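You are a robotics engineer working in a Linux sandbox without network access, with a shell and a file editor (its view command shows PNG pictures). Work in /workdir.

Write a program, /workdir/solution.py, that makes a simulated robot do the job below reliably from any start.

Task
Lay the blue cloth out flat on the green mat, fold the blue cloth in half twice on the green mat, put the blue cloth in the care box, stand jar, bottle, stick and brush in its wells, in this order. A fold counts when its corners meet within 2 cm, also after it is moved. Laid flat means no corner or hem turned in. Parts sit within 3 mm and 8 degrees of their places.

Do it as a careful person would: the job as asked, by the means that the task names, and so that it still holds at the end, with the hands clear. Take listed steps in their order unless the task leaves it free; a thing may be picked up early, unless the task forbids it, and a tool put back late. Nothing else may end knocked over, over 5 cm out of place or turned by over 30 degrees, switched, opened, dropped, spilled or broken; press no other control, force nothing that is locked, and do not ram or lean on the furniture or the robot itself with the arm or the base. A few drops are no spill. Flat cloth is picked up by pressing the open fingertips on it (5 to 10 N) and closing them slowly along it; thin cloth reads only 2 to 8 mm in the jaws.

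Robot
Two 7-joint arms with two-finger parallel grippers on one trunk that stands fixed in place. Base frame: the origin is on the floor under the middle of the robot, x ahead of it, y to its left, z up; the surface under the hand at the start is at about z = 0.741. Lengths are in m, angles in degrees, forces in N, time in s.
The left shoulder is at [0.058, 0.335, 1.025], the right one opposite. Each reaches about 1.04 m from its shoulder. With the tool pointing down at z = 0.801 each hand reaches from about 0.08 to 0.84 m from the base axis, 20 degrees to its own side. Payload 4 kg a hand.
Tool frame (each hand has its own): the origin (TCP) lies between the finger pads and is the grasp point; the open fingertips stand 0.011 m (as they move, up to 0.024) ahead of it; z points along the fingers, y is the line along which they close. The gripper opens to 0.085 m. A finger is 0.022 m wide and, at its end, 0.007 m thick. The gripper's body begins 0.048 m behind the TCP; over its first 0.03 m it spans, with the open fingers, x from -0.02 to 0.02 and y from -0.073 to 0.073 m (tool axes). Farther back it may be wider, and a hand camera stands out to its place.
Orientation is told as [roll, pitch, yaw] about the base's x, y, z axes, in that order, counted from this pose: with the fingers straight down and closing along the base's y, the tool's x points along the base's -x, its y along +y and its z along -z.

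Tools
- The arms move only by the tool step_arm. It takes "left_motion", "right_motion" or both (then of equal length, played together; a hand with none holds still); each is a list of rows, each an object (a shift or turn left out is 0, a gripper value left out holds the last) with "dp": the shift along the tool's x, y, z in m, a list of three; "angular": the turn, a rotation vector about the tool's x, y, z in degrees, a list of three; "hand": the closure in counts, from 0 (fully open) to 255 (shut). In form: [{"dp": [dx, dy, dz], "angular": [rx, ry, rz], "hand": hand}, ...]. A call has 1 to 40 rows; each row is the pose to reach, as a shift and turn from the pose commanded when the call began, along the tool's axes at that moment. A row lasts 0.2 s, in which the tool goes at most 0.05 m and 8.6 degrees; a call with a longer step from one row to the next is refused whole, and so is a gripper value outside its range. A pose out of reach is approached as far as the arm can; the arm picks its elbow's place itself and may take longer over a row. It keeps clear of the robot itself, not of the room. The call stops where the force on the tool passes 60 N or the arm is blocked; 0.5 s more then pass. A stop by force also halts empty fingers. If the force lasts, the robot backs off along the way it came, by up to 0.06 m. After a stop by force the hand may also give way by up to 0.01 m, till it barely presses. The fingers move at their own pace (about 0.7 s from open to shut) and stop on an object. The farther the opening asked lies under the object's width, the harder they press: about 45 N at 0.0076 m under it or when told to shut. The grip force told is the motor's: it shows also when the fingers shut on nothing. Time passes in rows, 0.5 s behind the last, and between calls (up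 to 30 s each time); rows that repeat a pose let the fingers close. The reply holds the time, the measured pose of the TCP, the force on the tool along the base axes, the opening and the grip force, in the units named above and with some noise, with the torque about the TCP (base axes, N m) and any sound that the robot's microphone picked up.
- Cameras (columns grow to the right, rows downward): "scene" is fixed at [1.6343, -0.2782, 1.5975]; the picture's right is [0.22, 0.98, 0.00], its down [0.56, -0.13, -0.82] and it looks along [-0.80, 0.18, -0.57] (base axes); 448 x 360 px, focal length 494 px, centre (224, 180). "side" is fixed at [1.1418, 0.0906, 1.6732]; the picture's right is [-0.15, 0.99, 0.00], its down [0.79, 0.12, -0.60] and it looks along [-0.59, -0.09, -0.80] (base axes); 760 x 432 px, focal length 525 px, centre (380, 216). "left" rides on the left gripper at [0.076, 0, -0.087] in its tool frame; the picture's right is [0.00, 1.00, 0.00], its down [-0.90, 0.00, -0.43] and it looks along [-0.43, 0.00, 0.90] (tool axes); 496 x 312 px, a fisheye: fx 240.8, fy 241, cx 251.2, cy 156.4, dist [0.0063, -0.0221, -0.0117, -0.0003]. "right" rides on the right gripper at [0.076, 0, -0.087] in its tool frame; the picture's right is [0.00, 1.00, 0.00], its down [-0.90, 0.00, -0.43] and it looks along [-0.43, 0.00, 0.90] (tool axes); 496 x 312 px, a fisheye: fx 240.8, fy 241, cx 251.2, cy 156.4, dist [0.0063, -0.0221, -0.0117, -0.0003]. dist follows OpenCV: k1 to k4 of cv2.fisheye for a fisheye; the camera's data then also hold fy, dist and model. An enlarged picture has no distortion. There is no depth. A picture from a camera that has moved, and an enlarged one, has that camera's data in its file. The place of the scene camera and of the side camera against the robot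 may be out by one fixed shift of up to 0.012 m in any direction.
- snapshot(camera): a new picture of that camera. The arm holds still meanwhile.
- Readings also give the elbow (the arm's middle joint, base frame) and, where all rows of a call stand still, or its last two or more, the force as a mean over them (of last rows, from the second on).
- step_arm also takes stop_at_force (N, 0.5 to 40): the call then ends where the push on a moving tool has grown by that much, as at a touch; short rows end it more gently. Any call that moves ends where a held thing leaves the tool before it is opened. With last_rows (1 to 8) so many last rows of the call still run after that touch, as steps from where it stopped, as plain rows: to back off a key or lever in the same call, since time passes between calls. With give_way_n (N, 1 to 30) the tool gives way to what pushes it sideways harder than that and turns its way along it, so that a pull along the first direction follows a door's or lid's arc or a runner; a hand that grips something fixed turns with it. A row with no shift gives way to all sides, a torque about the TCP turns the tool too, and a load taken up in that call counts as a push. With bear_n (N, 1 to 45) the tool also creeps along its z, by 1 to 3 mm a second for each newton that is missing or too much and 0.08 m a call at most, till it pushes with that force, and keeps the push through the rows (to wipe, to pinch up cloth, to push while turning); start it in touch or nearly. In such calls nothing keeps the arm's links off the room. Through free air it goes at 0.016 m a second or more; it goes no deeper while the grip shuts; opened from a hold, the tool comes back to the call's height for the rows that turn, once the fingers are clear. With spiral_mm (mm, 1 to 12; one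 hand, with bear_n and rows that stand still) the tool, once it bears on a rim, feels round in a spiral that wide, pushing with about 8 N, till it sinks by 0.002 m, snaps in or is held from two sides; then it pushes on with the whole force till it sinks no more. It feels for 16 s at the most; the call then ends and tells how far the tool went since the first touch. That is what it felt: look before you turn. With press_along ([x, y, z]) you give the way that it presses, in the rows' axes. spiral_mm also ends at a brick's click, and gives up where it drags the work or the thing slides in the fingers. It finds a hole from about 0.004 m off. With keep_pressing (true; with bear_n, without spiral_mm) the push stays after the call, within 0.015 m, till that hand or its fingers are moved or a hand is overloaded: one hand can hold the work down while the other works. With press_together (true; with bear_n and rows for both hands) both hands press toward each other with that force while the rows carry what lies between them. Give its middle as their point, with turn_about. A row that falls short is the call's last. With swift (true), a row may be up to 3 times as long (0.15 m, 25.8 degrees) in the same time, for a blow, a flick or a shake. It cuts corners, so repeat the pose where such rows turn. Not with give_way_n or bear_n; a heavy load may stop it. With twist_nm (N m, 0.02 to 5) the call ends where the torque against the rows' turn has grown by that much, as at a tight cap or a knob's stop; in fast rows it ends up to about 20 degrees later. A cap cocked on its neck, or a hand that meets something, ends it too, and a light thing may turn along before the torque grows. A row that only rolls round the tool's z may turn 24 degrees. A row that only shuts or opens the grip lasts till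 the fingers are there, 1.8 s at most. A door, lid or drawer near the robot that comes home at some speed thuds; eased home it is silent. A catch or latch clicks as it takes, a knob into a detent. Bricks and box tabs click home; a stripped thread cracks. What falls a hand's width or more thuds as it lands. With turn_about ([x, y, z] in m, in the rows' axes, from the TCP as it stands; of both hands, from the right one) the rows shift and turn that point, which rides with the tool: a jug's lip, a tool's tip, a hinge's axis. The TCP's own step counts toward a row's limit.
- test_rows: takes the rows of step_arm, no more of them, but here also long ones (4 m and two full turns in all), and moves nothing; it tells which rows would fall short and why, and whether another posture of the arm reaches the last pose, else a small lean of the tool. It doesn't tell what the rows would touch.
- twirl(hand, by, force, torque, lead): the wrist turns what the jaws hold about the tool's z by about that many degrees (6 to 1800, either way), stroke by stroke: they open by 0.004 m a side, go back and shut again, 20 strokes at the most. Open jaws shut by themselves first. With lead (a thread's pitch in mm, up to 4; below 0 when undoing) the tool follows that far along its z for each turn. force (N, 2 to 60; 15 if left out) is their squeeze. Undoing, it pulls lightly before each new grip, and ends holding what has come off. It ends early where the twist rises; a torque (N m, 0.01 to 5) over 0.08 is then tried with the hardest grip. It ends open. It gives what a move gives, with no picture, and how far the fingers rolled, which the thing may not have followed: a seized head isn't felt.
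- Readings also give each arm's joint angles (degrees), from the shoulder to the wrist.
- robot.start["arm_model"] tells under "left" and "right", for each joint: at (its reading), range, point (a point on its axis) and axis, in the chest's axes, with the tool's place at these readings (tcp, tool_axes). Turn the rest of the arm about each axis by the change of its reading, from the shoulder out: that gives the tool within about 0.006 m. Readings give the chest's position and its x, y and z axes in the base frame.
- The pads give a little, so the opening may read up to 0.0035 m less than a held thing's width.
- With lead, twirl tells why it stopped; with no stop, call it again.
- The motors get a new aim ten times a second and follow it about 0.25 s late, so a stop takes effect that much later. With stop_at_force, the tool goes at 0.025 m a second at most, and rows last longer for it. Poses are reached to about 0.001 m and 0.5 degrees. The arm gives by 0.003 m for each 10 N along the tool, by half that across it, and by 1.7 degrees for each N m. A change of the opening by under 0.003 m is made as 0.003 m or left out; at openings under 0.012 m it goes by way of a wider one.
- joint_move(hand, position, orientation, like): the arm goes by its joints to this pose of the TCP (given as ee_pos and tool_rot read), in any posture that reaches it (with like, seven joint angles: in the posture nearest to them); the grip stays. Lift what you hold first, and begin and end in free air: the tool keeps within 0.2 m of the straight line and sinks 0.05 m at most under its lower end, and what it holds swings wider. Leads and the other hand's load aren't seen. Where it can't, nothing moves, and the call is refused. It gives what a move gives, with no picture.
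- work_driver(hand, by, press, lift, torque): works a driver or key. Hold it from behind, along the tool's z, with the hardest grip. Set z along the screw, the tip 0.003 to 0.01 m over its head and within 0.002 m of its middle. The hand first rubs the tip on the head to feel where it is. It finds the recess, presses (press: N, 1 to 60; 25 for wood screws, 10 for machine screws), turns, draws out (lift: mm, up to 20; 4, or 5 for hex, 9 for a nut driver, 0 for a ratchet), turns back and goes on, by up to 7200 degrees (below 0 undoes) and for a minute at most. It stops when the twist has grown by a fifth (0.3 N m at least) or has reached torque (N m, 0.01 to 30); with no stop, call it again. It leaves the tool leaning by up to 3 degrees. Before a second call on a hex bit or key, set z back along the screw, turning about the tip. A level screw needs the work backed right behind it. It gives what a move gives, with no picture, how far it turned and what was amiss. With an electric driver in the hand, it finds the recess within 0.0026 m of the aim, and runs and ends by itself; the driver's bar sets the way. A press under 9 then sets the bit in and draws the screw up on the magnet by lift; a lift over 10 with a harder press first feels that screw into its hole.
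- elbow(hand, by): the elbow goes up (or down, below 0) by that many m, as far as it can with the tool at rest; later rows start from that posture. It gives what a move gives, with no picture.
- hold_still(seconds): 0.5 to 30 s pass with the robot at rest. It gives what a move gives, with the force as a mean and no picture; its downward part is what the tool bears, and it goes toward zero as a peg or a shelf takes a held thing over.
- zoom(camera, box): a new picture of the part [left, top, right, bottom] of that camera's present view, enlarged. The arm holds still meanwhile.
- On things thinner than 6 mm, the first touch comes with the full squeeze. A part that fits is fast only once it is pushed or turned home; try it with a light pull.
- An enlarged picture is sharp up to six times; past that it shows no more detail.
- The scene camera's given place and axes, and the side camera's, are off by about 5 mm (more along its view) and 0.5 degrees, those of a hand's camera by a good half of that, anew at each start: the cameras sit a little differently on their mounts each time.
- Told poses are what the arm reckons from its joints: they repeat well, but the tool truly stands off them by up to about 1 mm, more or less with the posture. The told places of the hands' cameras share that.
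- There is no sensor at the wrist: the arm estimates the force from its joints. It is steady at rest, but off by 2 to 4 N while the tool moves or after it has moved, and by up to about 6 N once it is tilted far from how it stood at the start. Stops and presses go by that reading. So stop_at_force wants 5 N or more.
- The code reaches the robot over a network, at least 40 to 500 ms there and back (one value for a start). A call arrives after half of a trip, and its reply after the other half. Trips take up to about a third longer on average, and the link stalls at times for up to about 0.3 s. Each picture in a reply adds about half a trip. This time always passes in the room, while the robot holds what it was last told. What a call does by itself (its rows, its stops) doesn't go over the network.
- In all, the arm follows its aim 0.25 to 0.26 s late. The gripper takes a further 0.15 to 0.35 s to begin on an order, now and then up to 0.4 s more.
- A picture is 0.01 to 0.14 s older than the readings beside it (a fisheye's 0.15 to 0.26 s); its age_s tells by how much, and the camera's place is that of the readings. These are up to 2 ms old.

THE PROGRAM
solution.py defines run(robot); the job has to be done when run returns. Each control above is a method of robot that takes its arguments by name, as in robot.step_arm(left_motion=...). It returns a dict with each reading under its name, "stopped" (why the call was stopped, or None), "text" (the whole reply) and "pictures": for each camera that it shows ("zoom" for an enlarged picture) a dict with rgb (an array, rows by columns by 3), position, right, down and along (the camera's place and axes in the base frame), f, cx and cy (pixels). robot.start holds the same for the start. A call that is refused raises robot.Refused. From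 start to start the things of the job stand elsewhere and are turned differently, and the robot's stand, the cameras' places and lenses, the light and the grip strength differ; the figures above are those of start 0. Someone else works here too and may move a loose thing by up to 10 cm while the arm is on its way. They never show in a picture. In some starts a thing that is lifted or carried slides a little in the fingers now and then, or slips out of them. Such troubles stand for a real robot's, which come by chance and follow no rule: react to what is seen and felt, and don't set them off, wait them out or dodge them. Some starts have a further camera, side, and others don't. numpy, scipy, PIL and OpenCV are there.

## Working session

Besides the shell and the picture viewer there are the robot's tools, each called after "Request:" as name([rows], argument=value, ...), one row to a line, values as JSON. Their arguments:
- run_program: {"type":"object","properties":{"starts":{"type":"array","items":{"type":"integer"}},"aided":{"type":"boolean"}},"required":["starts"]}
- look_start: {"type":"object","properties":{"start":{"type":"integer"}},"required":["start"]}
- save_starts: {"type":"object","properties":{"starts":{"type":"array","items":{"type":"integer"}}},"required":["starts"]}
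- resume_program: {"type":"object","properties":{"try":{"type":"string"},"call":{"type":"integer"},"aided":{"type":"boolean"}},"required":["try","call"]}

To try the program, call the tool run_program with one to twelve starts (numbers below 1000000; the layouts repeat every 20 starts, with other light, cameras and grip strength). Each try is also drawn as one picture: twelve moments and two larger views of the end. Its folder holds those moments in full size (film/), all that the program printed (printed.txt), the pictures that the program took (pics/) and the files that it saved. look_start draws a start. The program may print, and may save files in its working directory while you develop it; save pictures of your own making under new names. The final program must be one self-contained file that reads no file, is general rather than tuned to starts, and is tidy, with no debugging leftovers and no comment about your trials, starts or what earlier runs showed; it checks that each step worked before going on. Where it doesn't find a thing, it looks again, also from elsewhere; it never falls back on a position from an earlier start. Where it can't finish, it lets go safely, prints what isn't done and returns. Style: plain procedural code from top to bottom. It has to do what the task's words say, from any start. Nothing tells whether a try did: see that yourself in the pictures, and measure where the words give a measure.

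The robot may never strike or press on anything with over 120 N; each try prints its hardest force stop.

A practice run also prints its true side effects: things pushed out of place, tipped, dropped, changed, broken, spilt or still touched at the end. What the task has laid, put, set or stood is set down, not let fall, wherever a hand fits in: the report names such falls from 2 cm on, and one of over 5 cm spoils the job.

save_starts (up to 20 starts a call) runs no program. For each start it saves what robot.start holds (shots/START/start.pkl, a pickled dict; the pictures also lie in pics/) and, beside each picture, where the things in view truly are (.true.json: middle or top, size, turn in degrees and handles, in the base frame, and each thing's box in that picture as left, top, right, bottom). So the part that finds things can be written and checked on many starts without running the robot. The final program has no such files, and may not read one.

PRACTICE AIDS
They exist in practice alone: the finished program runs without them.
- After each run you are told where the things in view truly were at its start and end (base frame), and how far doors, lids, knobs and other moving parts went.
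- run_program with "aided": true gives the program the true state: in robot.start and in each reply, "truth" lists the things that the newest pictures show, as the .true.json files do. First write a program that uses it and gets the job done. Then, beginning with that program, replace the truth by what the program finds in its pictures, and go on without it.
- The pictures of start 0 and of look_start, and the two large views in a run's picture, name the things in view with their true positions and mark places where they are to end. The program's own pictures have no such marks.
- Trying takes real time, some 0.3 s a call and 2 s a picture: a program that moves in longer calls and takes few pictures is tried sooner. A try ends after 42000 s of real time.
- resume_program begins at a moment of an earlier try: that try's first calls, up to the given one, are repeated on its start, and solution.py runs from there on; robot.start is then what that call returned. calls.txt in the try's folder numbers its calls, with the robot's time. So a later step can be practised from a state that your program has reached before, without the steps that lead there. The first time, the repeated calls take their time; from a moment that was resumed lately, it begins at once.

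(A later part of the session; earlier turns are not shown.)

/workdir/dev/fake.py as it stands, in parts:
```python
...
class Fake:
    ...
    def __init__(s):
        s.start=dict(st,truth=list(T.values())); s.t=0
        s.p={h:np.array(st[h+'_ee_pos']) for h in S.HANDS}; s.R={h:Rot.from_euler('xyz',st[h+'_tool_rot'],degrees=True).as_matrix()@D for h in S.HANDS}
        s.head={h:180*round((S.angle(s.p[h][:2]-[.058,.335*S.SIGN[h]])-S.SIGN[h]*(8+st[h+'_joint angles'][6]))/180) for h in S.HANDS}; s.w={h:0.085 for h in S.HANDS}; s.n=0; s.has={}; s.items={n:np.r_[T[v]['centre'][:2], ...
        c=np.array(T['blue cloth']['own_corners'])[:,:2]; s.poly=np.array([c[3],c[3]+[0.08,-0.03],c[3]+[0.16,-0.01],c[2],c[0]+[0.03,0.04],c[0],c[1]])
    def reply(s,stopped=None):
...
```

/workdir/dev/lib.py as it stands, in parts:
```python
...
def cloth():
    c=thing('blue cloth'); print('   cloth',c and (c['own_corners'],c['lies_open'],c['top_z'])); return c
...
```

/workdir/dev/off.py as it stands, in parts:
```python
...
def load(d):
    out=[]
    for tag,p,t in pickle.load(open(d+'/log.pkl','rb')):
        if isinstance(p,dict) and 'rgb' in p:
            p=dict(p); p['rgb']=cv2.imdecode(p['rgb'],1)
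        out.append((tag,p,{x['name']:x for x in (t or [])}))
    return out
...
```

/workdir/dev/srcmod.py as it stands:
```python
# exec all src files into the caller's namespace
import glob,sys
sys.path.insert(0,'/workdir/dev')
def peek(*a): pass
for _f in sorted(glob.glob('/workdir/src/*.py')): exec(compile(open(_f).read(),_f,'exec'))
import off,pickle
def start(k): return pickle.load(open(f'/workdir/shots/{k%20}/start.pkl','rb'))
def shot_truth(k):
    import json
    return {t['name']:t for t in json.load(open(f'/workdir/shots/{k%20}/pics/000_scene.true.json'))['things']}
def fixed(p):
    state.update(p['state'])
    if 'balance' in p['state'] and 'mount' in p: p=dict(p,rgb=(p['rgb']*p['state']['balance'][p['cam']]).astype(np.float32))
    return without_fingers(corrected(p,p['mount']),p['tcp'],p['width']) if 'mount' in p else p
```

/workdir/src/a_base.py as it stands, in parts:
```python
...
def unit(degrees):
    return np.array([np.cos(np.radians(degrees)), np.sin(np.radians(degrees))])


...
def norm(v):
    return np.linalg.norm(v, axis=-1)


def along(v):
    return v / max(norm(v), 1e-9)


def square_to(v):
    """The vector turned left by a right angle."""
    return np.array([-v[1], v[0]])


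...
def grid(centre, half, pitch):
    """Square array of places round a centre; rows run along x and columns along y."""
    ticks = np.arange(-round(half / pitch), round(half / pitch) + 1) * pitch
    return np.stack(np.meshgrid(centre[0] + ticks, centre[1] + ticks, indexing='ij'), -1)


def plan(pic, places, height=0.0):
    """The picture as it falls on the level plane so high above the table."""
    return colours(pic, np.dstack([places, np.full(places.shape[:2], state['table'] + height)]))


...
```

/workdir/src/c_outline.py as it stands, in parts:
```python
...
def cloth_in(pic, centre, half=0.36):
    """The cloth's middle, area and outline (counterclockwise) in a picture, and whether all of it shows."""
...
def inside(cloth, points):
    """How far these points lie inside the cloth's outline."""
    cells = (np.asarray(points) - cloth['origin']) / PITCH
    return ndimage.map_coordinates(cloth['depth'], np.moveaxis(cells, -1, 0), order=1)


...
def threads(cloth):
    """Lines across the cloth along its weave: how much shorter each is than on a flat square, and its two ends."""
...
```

View /workdir/tmp/t1.png

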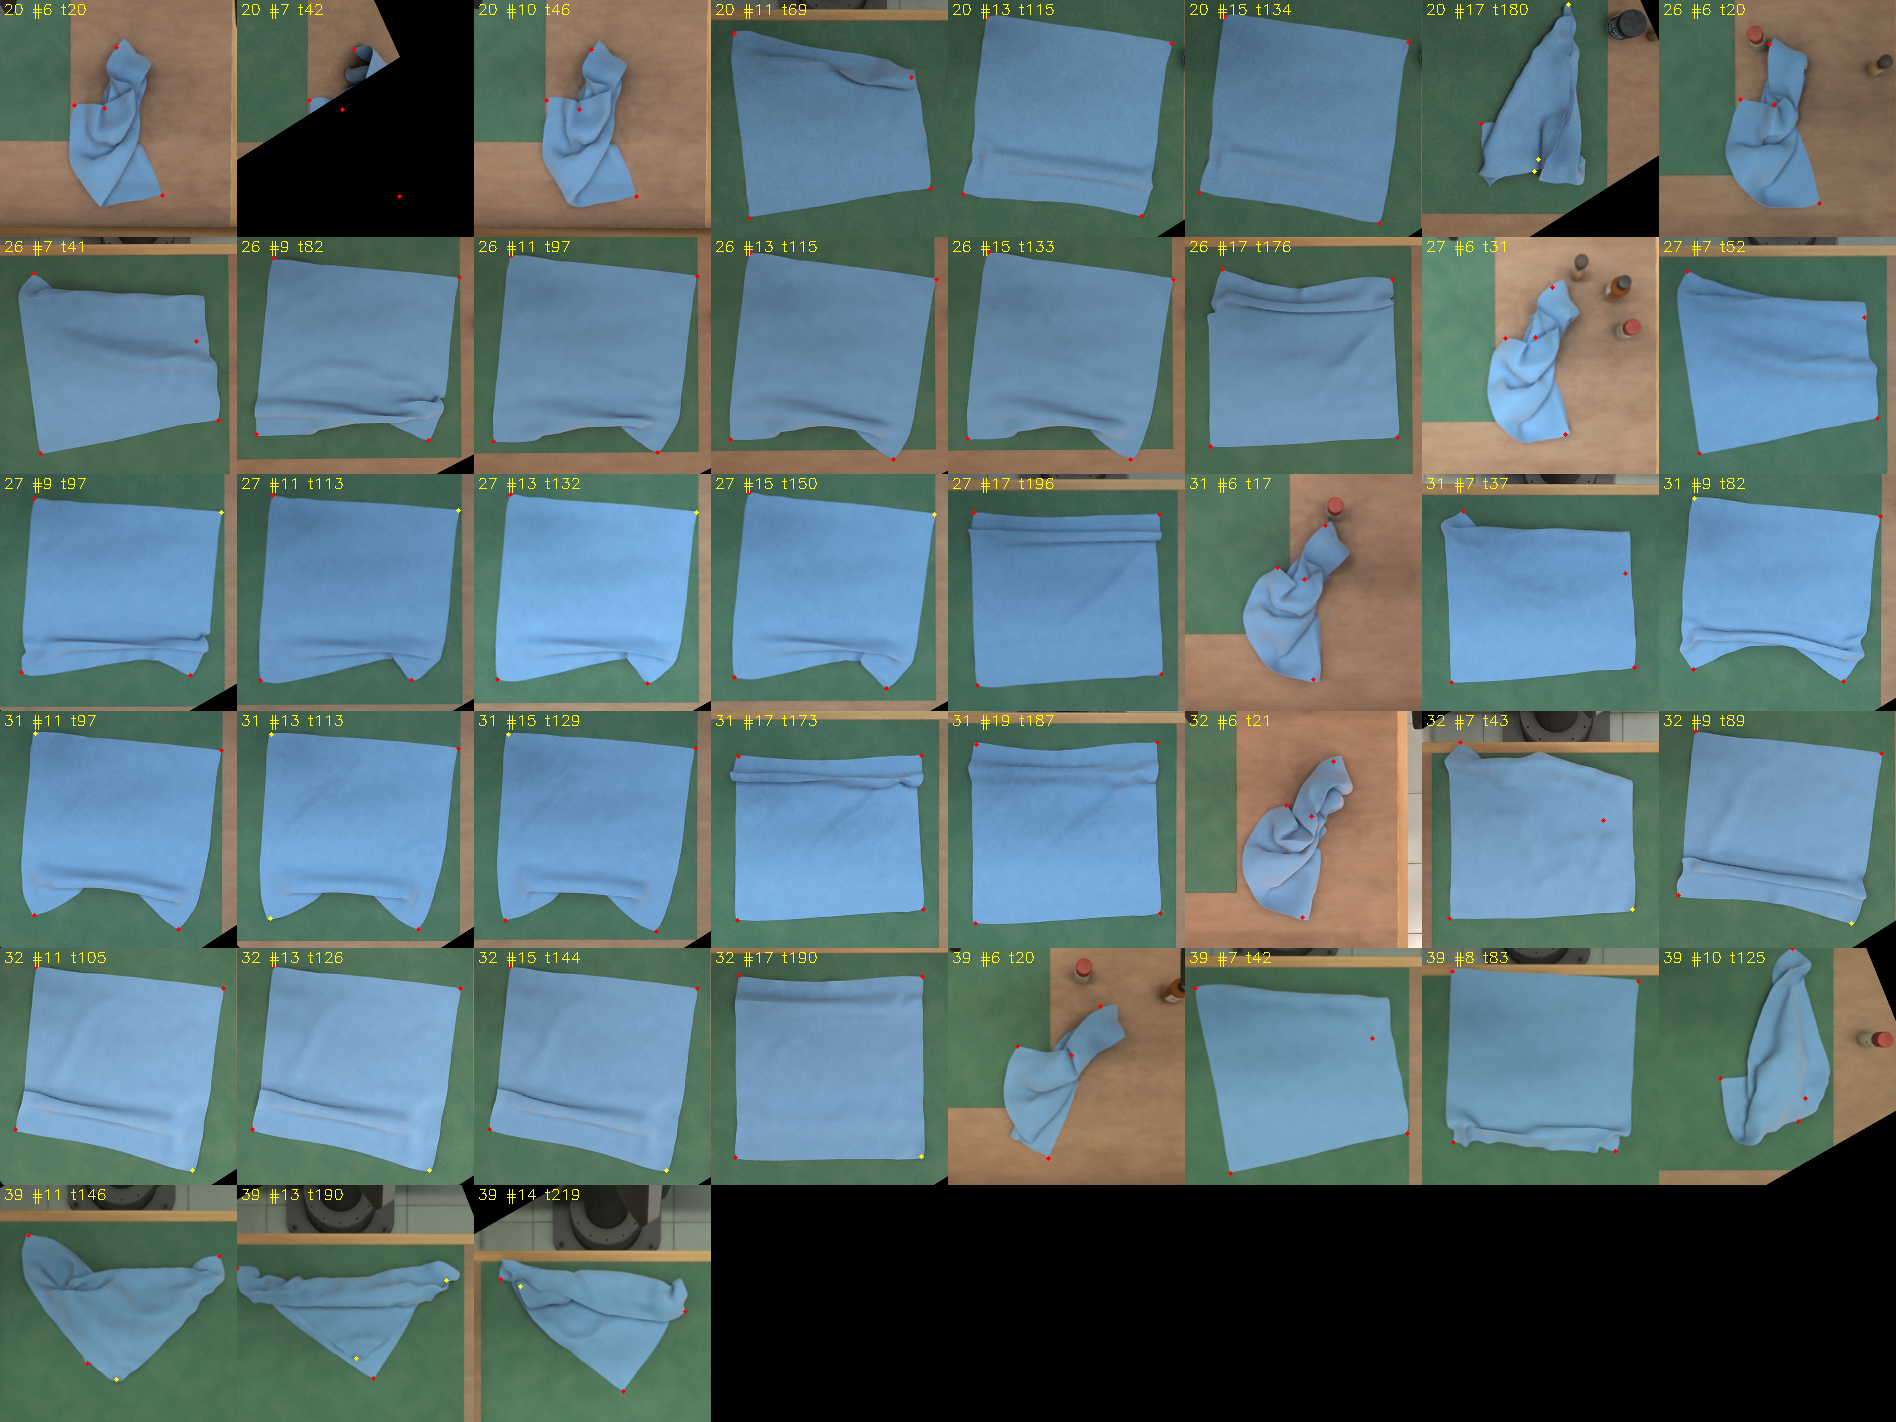

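View /workdir/tmp/t.png

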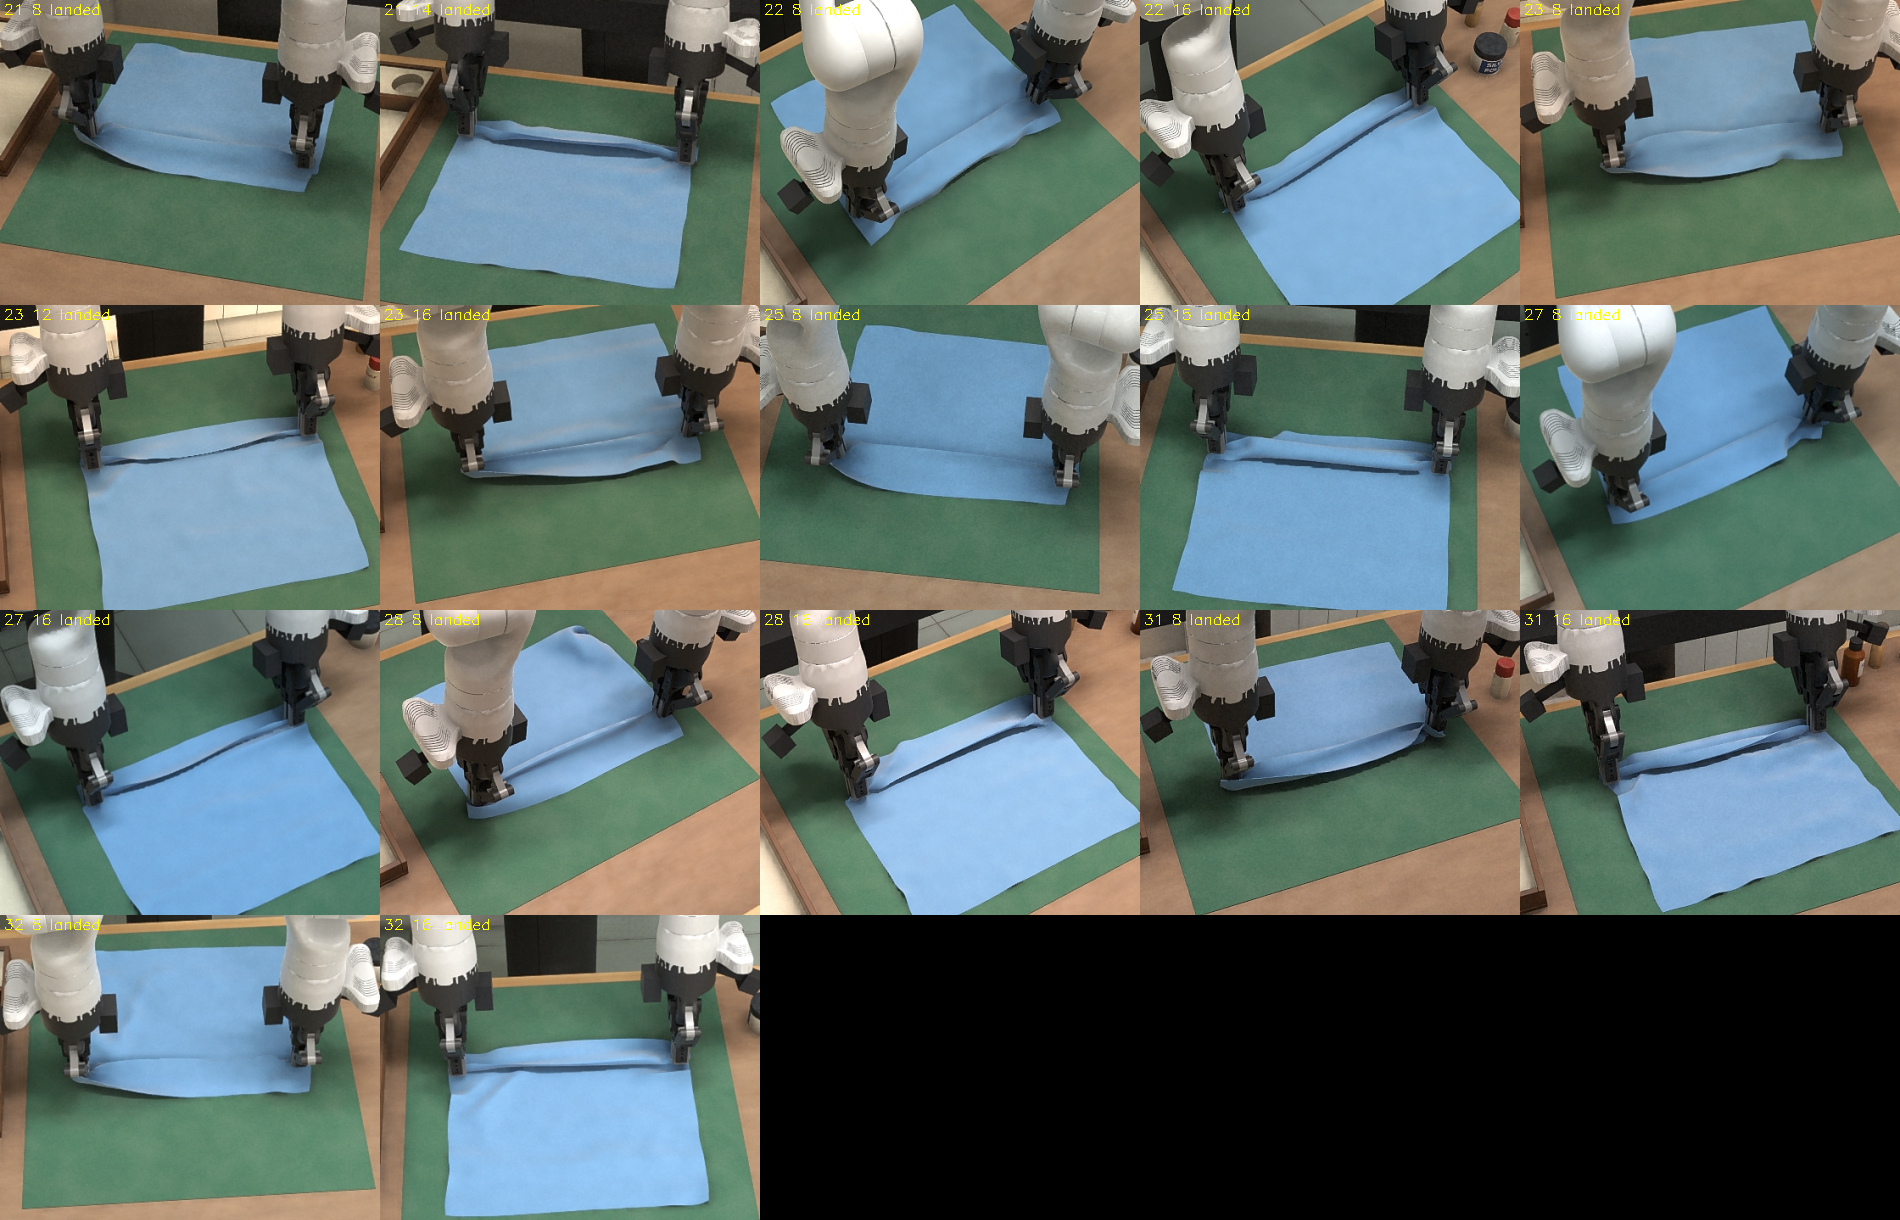

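```bash
cd /workdir; grep -h -B1 -A2 'pinch' runs/037_start20/notes.txt | tail -5 | cut -c1-140; grep -h 'pinch' runs/037_start{25,39}/notes.txt; awk '$2>148 && $2<165' runs/037_start20/steps.txt | cut -c1-140
cat >> src/c_outline.py <<'E'


def pleat_on(cloth, tip, out):
    """How far behind this point of a hem the picture shows the inner edge of a pleat."""
    depths = np.arange(0.008, 0.13, 0.001)
    strip = tip - depths[:, None, None] * out + np.linspace(-0.02, 0.02, 21)[:, None] * square_to(out)
    shade = np.where(inside(cloth, strip) > 0.004, np.log(plan(cloth['pic'], strip).sum(-1) + 10), np.nan)
    steps = np.nan_to_num(np.diff(shade, axis=0)).mean(1)
    edges = np.abs(ndimage.gaussian_filter1d(steps, 2))
    return depths[np.nonzero(edges >= 0.6 * edges.max())[0][-1]]
E
cat > tmp/q.py <<'E'
import sys,re; sys.path.insert(0,'/workdir/dev')
from srcmod import *
ims=[];lab=[]
for s,i,w in ((21,9,0),(21,15,180),(21,17,180),(22,17,180),(22,19,180),(23,9,0),(23,13,180),(23,17,0),(25,9,0),(25,16,180),(26,17,180),(27,17,180),(31,17,180),(31,19,180),(32,9,0),(32,13,0),(32,17,180),(34,8,0)):
    tag,p,T=off.load(f'/workdir/runs/037_start{s}')[i]; p=fixed(p); c=np.array(T['blue cloth']['centre'][:2]); cloth=cloth_in(p,c); way=unit(w)
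    short,ends=threads(cloth); keep=np.abs((ends[:,0]-ends[:,1])@way)>0.7*norm(ends[:,0]-ends[:,1]); short,ends=short[keep],ends[keep]
    tips=np.array([pair[np.argmax(pair@way)] for pair in ends]); out=along(square_to(tips[0]-tips[-1])); out*=np.sign(out@way)
    cc=c+0.1*way; half=0.19; W=630; im=plan(p,grid(cc,half,2*half/W)); im=np.clip((im-[110,150,190])*2+[110,150,190],0,255).astype(np.uint8).copy(); U=lambda P:(int((P[1]-cc[1]+half)/(2*half/W)),int((P[0]-cc[0]+half)/(2*half/W)))
    for t,sh in zip(tips,short):
        d=pleat_on(cloth,t,out); cv2.circle(im,U(t-d*out),3,(255,0,0),-1); cv2.putText(im,str(int(sh*1000)),U(t+0.008*out),0,0.45,(255,255,0),1)
    ims.append(im[170:470]); lab.append(f'{s} {i}')
off.grid(ims,3,labels=lab)
E
python3 tmp/q.py
```

```text
--
134.3 hem [0.5257, 0.1652] [0.4837, -0.1179] -1.0 neat True 0
151.8 pinch ('l', 0.0015, 28.6) ('r', 0.0004, 0.2)
154.7 taut -0.0035 0.2838 [-0.1, 0.1, -1.3] 0.0015 0.0004
180.1 cloth (0.32, [271, 249, 290, 124, 21, 127]) sides [316, 137, 204, 196] gaps [6, 11, 2, 19] slack 184
55.9 pinch ('l', 0.0025, 3.4) ('r', 0.0015, 29.3)
128.7 pinch ('l', 0.0015, 8.3) ('r', 0.0, 24.6)
151.0 pinch ('l', 0.002, 30.6) ('r', 0.002, 30.2)
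59.9 pinch ('l', 0.0019, 24.1) ('r', 0.0022, 3.9)
98.4 pinch ('l', 0.0019, 23.8) ('r', 0.0004, 0.0)
162.0 pinch ('l', 0.0033, 23.3) ('r', 0.0019, 23.6)
208.9 pinch ('l', 0.0015, 23.5)
67 149.5 step_arm knead/bear L[0.5259, 0.1629, 0.7673] 0.0015 R[0.4857, -0.1181, 0.7664] 0.0015 e-0.1049 j[26, 45, 10, 48, 47, 34] None [[0.
68 150.6 step_arm pinch/lift L[0.5259, 0.1658, 0.7831] 0.0015 R[0.4839, -0.1185, 0.783] 0.0004 e-0.108 j[26, 44, 11, 48, 45, 35] stopped in 
69 151.8 step_arm pinch/lift L[0.5262, 0.1626, 0.7871] 0.0015 R[0.4857, -0.1182, 0.7866] 0.0004 e-0.109 j[27, 43, 11, 48, 45, 35] None [[0.5
70 154.7 step_arm shake_out/swing L[0.5338, 0.1436, 0.965] 0.0015 R[0.5342, -0.142, 0.9657] 0.0004 e-0.166 j[31, 31, 17, 45, 34, 40] None [[
71 159.7 step_arm shake_out/carry L[0.8083, 0.1436, 1.0385] 0.0015 R[0.8078, -0.1451, 1.0378] 0.0004 e-0.2 j[18, 51, 16, 24, 53, 38] None [[
72 164.3 step_arm lay/carry L[0.507, 0.1417, 0.8173] 0.0015 R[0.5073, -0.1422, 0.8157] 0.0004 e-0.131 j[32, 39, 15, 45, 43, 36] None [[0.503
```

View /workdir/tmp/t.png

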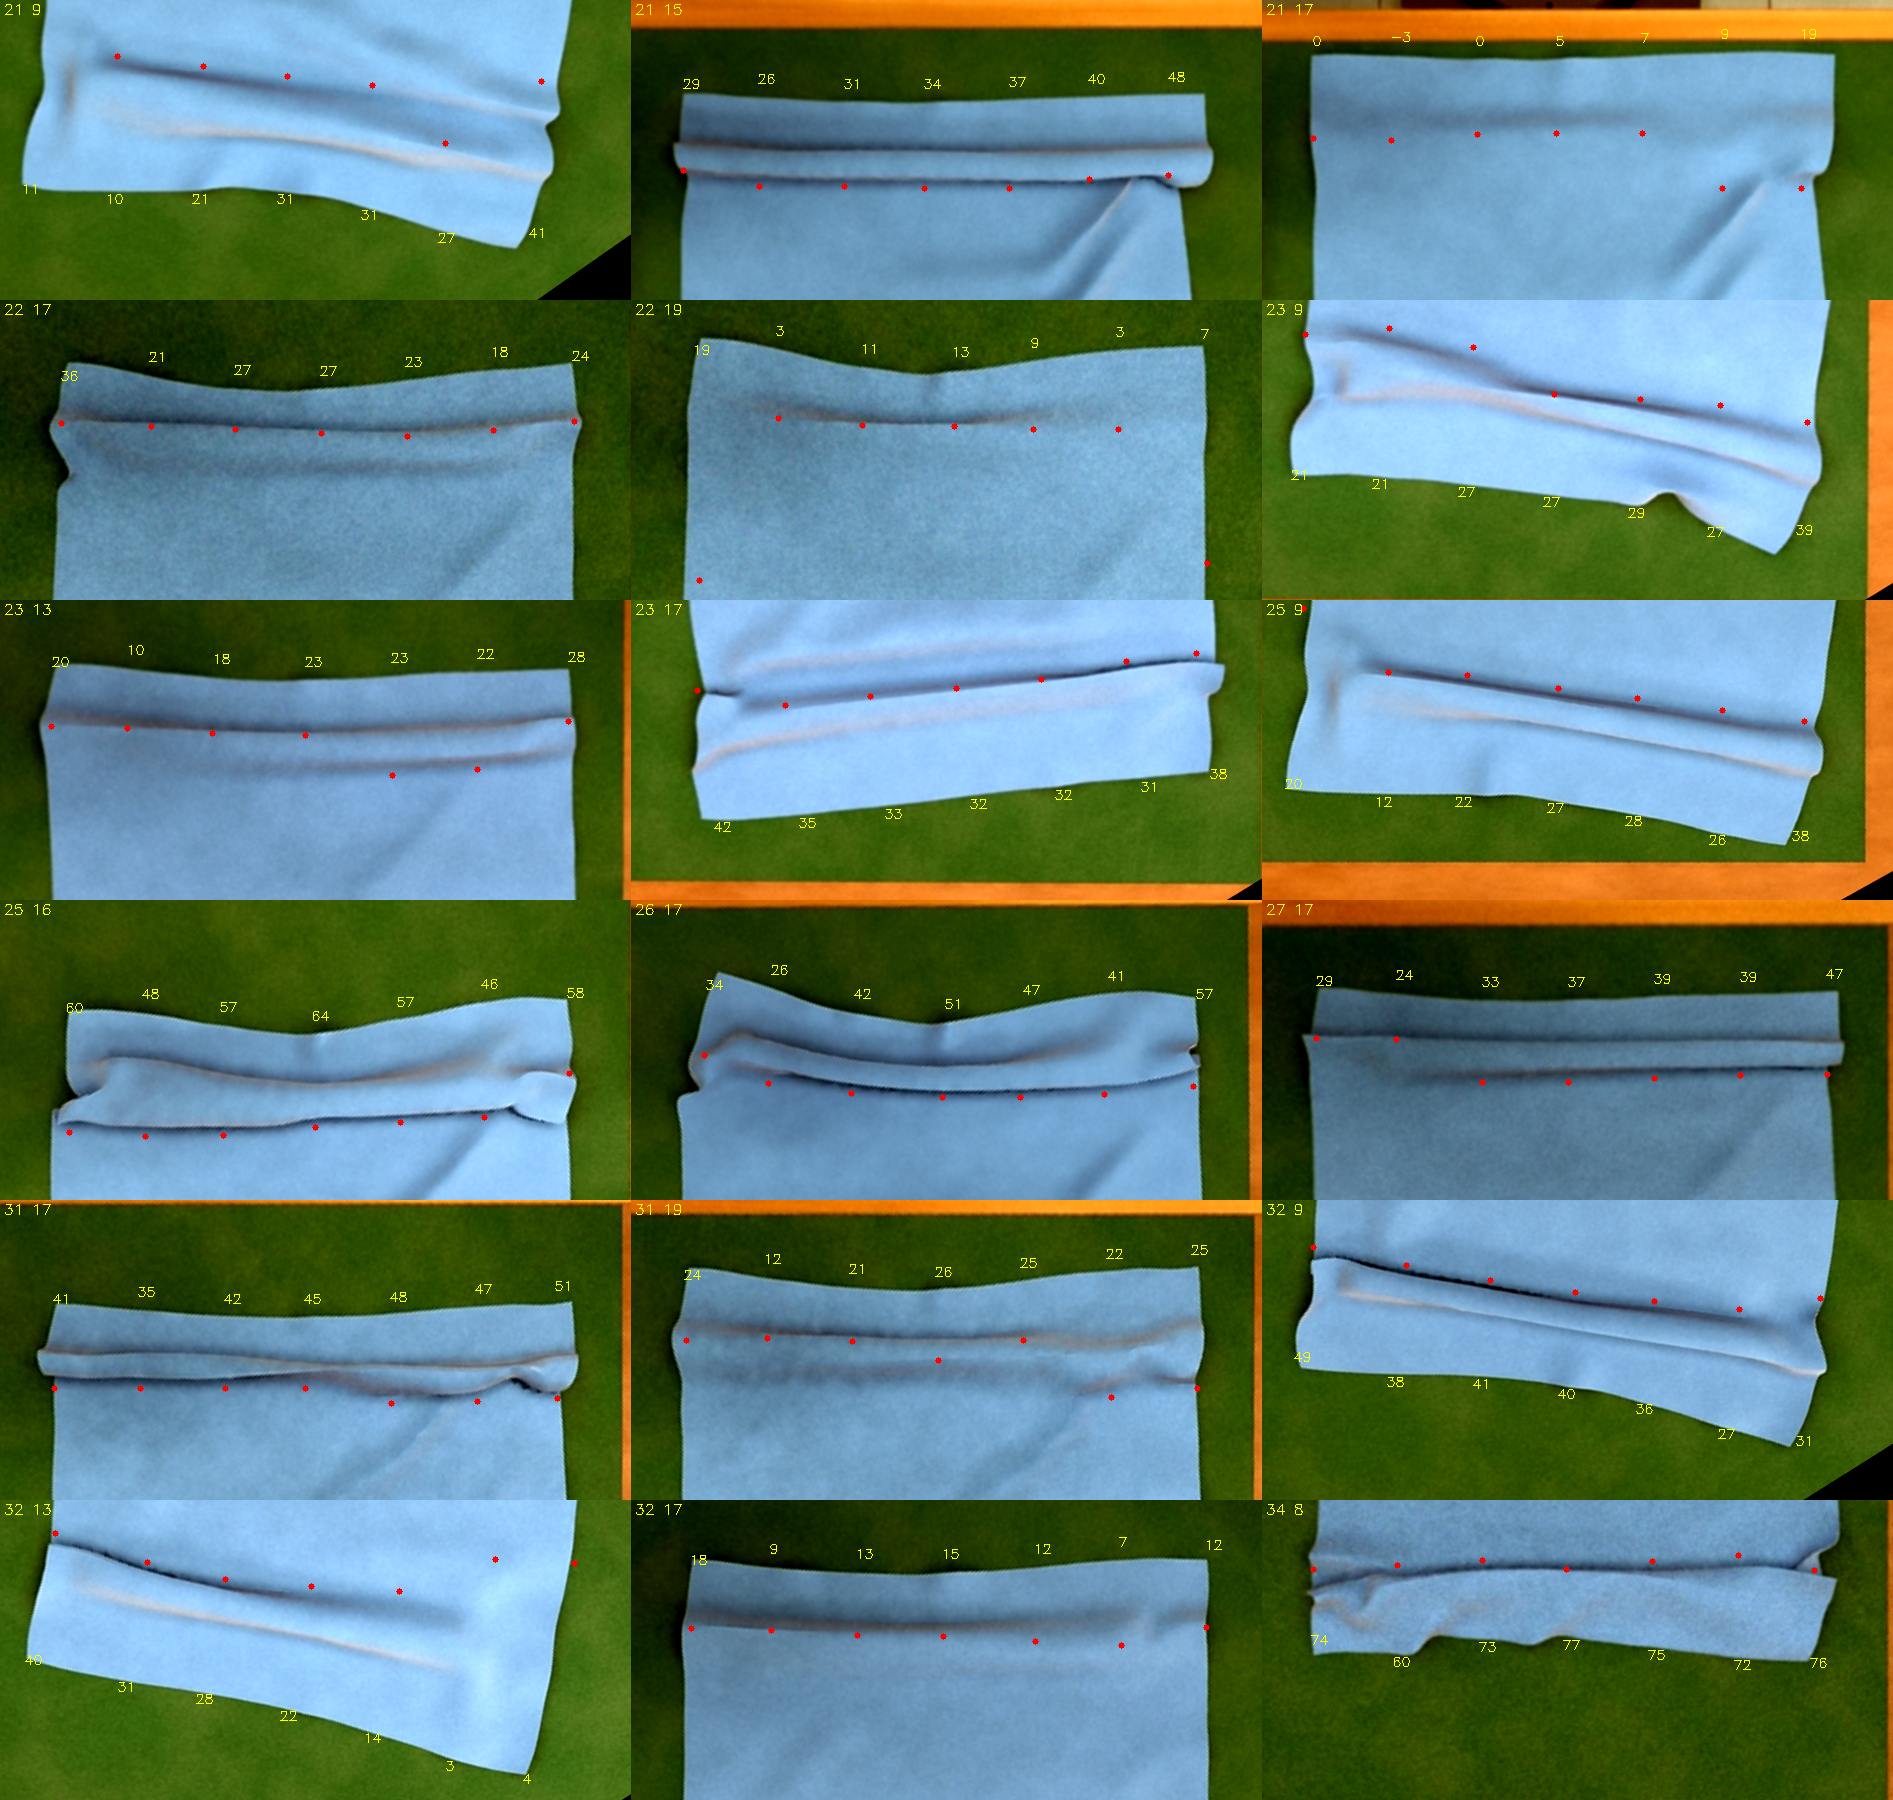

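```bash
cd /workdir; python3 - <<'E'
import glob,re
for f in sorted(glob.glob('runs/0[23]*/steps.txt')):
    if int(f[5:8])<27: continue
    prev=None
    for l in open(f):
        m=re.match(r'(\d+) (\S+) (\S+) (\S+) L(\[.*?\]) (\S+) R(\[.*?\]) (\S+) \S+ j\[.*?\] (.{4,50}?) (\[\[|None$)',l)
        if not m: continue
        for h,w in (('L',float(m[6])),('R',float(m[8]))):
            if 0.0001<w<0.0013 and re.search('pinch|carry|swing|hems|double|stow',m[4]) and (f,h)!=prev: print(f[5:16],m[2],m[4],h,w,m[9][:45]); prev=(f,h)
E
```

```text
030_start23 273.5 pinch/lift L 0.0012 None
030_start26 220.2 pinch/lift R 0.0008 None
030_start35 206.8 shake_out/swing L 0.0011 None
031_start28 56.3 pinch/lift R 0.0008 None
036_start21 284.9 put_cloth_away/stow_cloth R 0.0004 stopped in row 4 (right hand): the held thing
037_start20 150.6 pinch/lift R 0.0004 stopped in row 2 (right hand): the held thing
037_start39 97.4 pinch/lift R 0.0004 stopped in row 2 (right hand): the held thing
```

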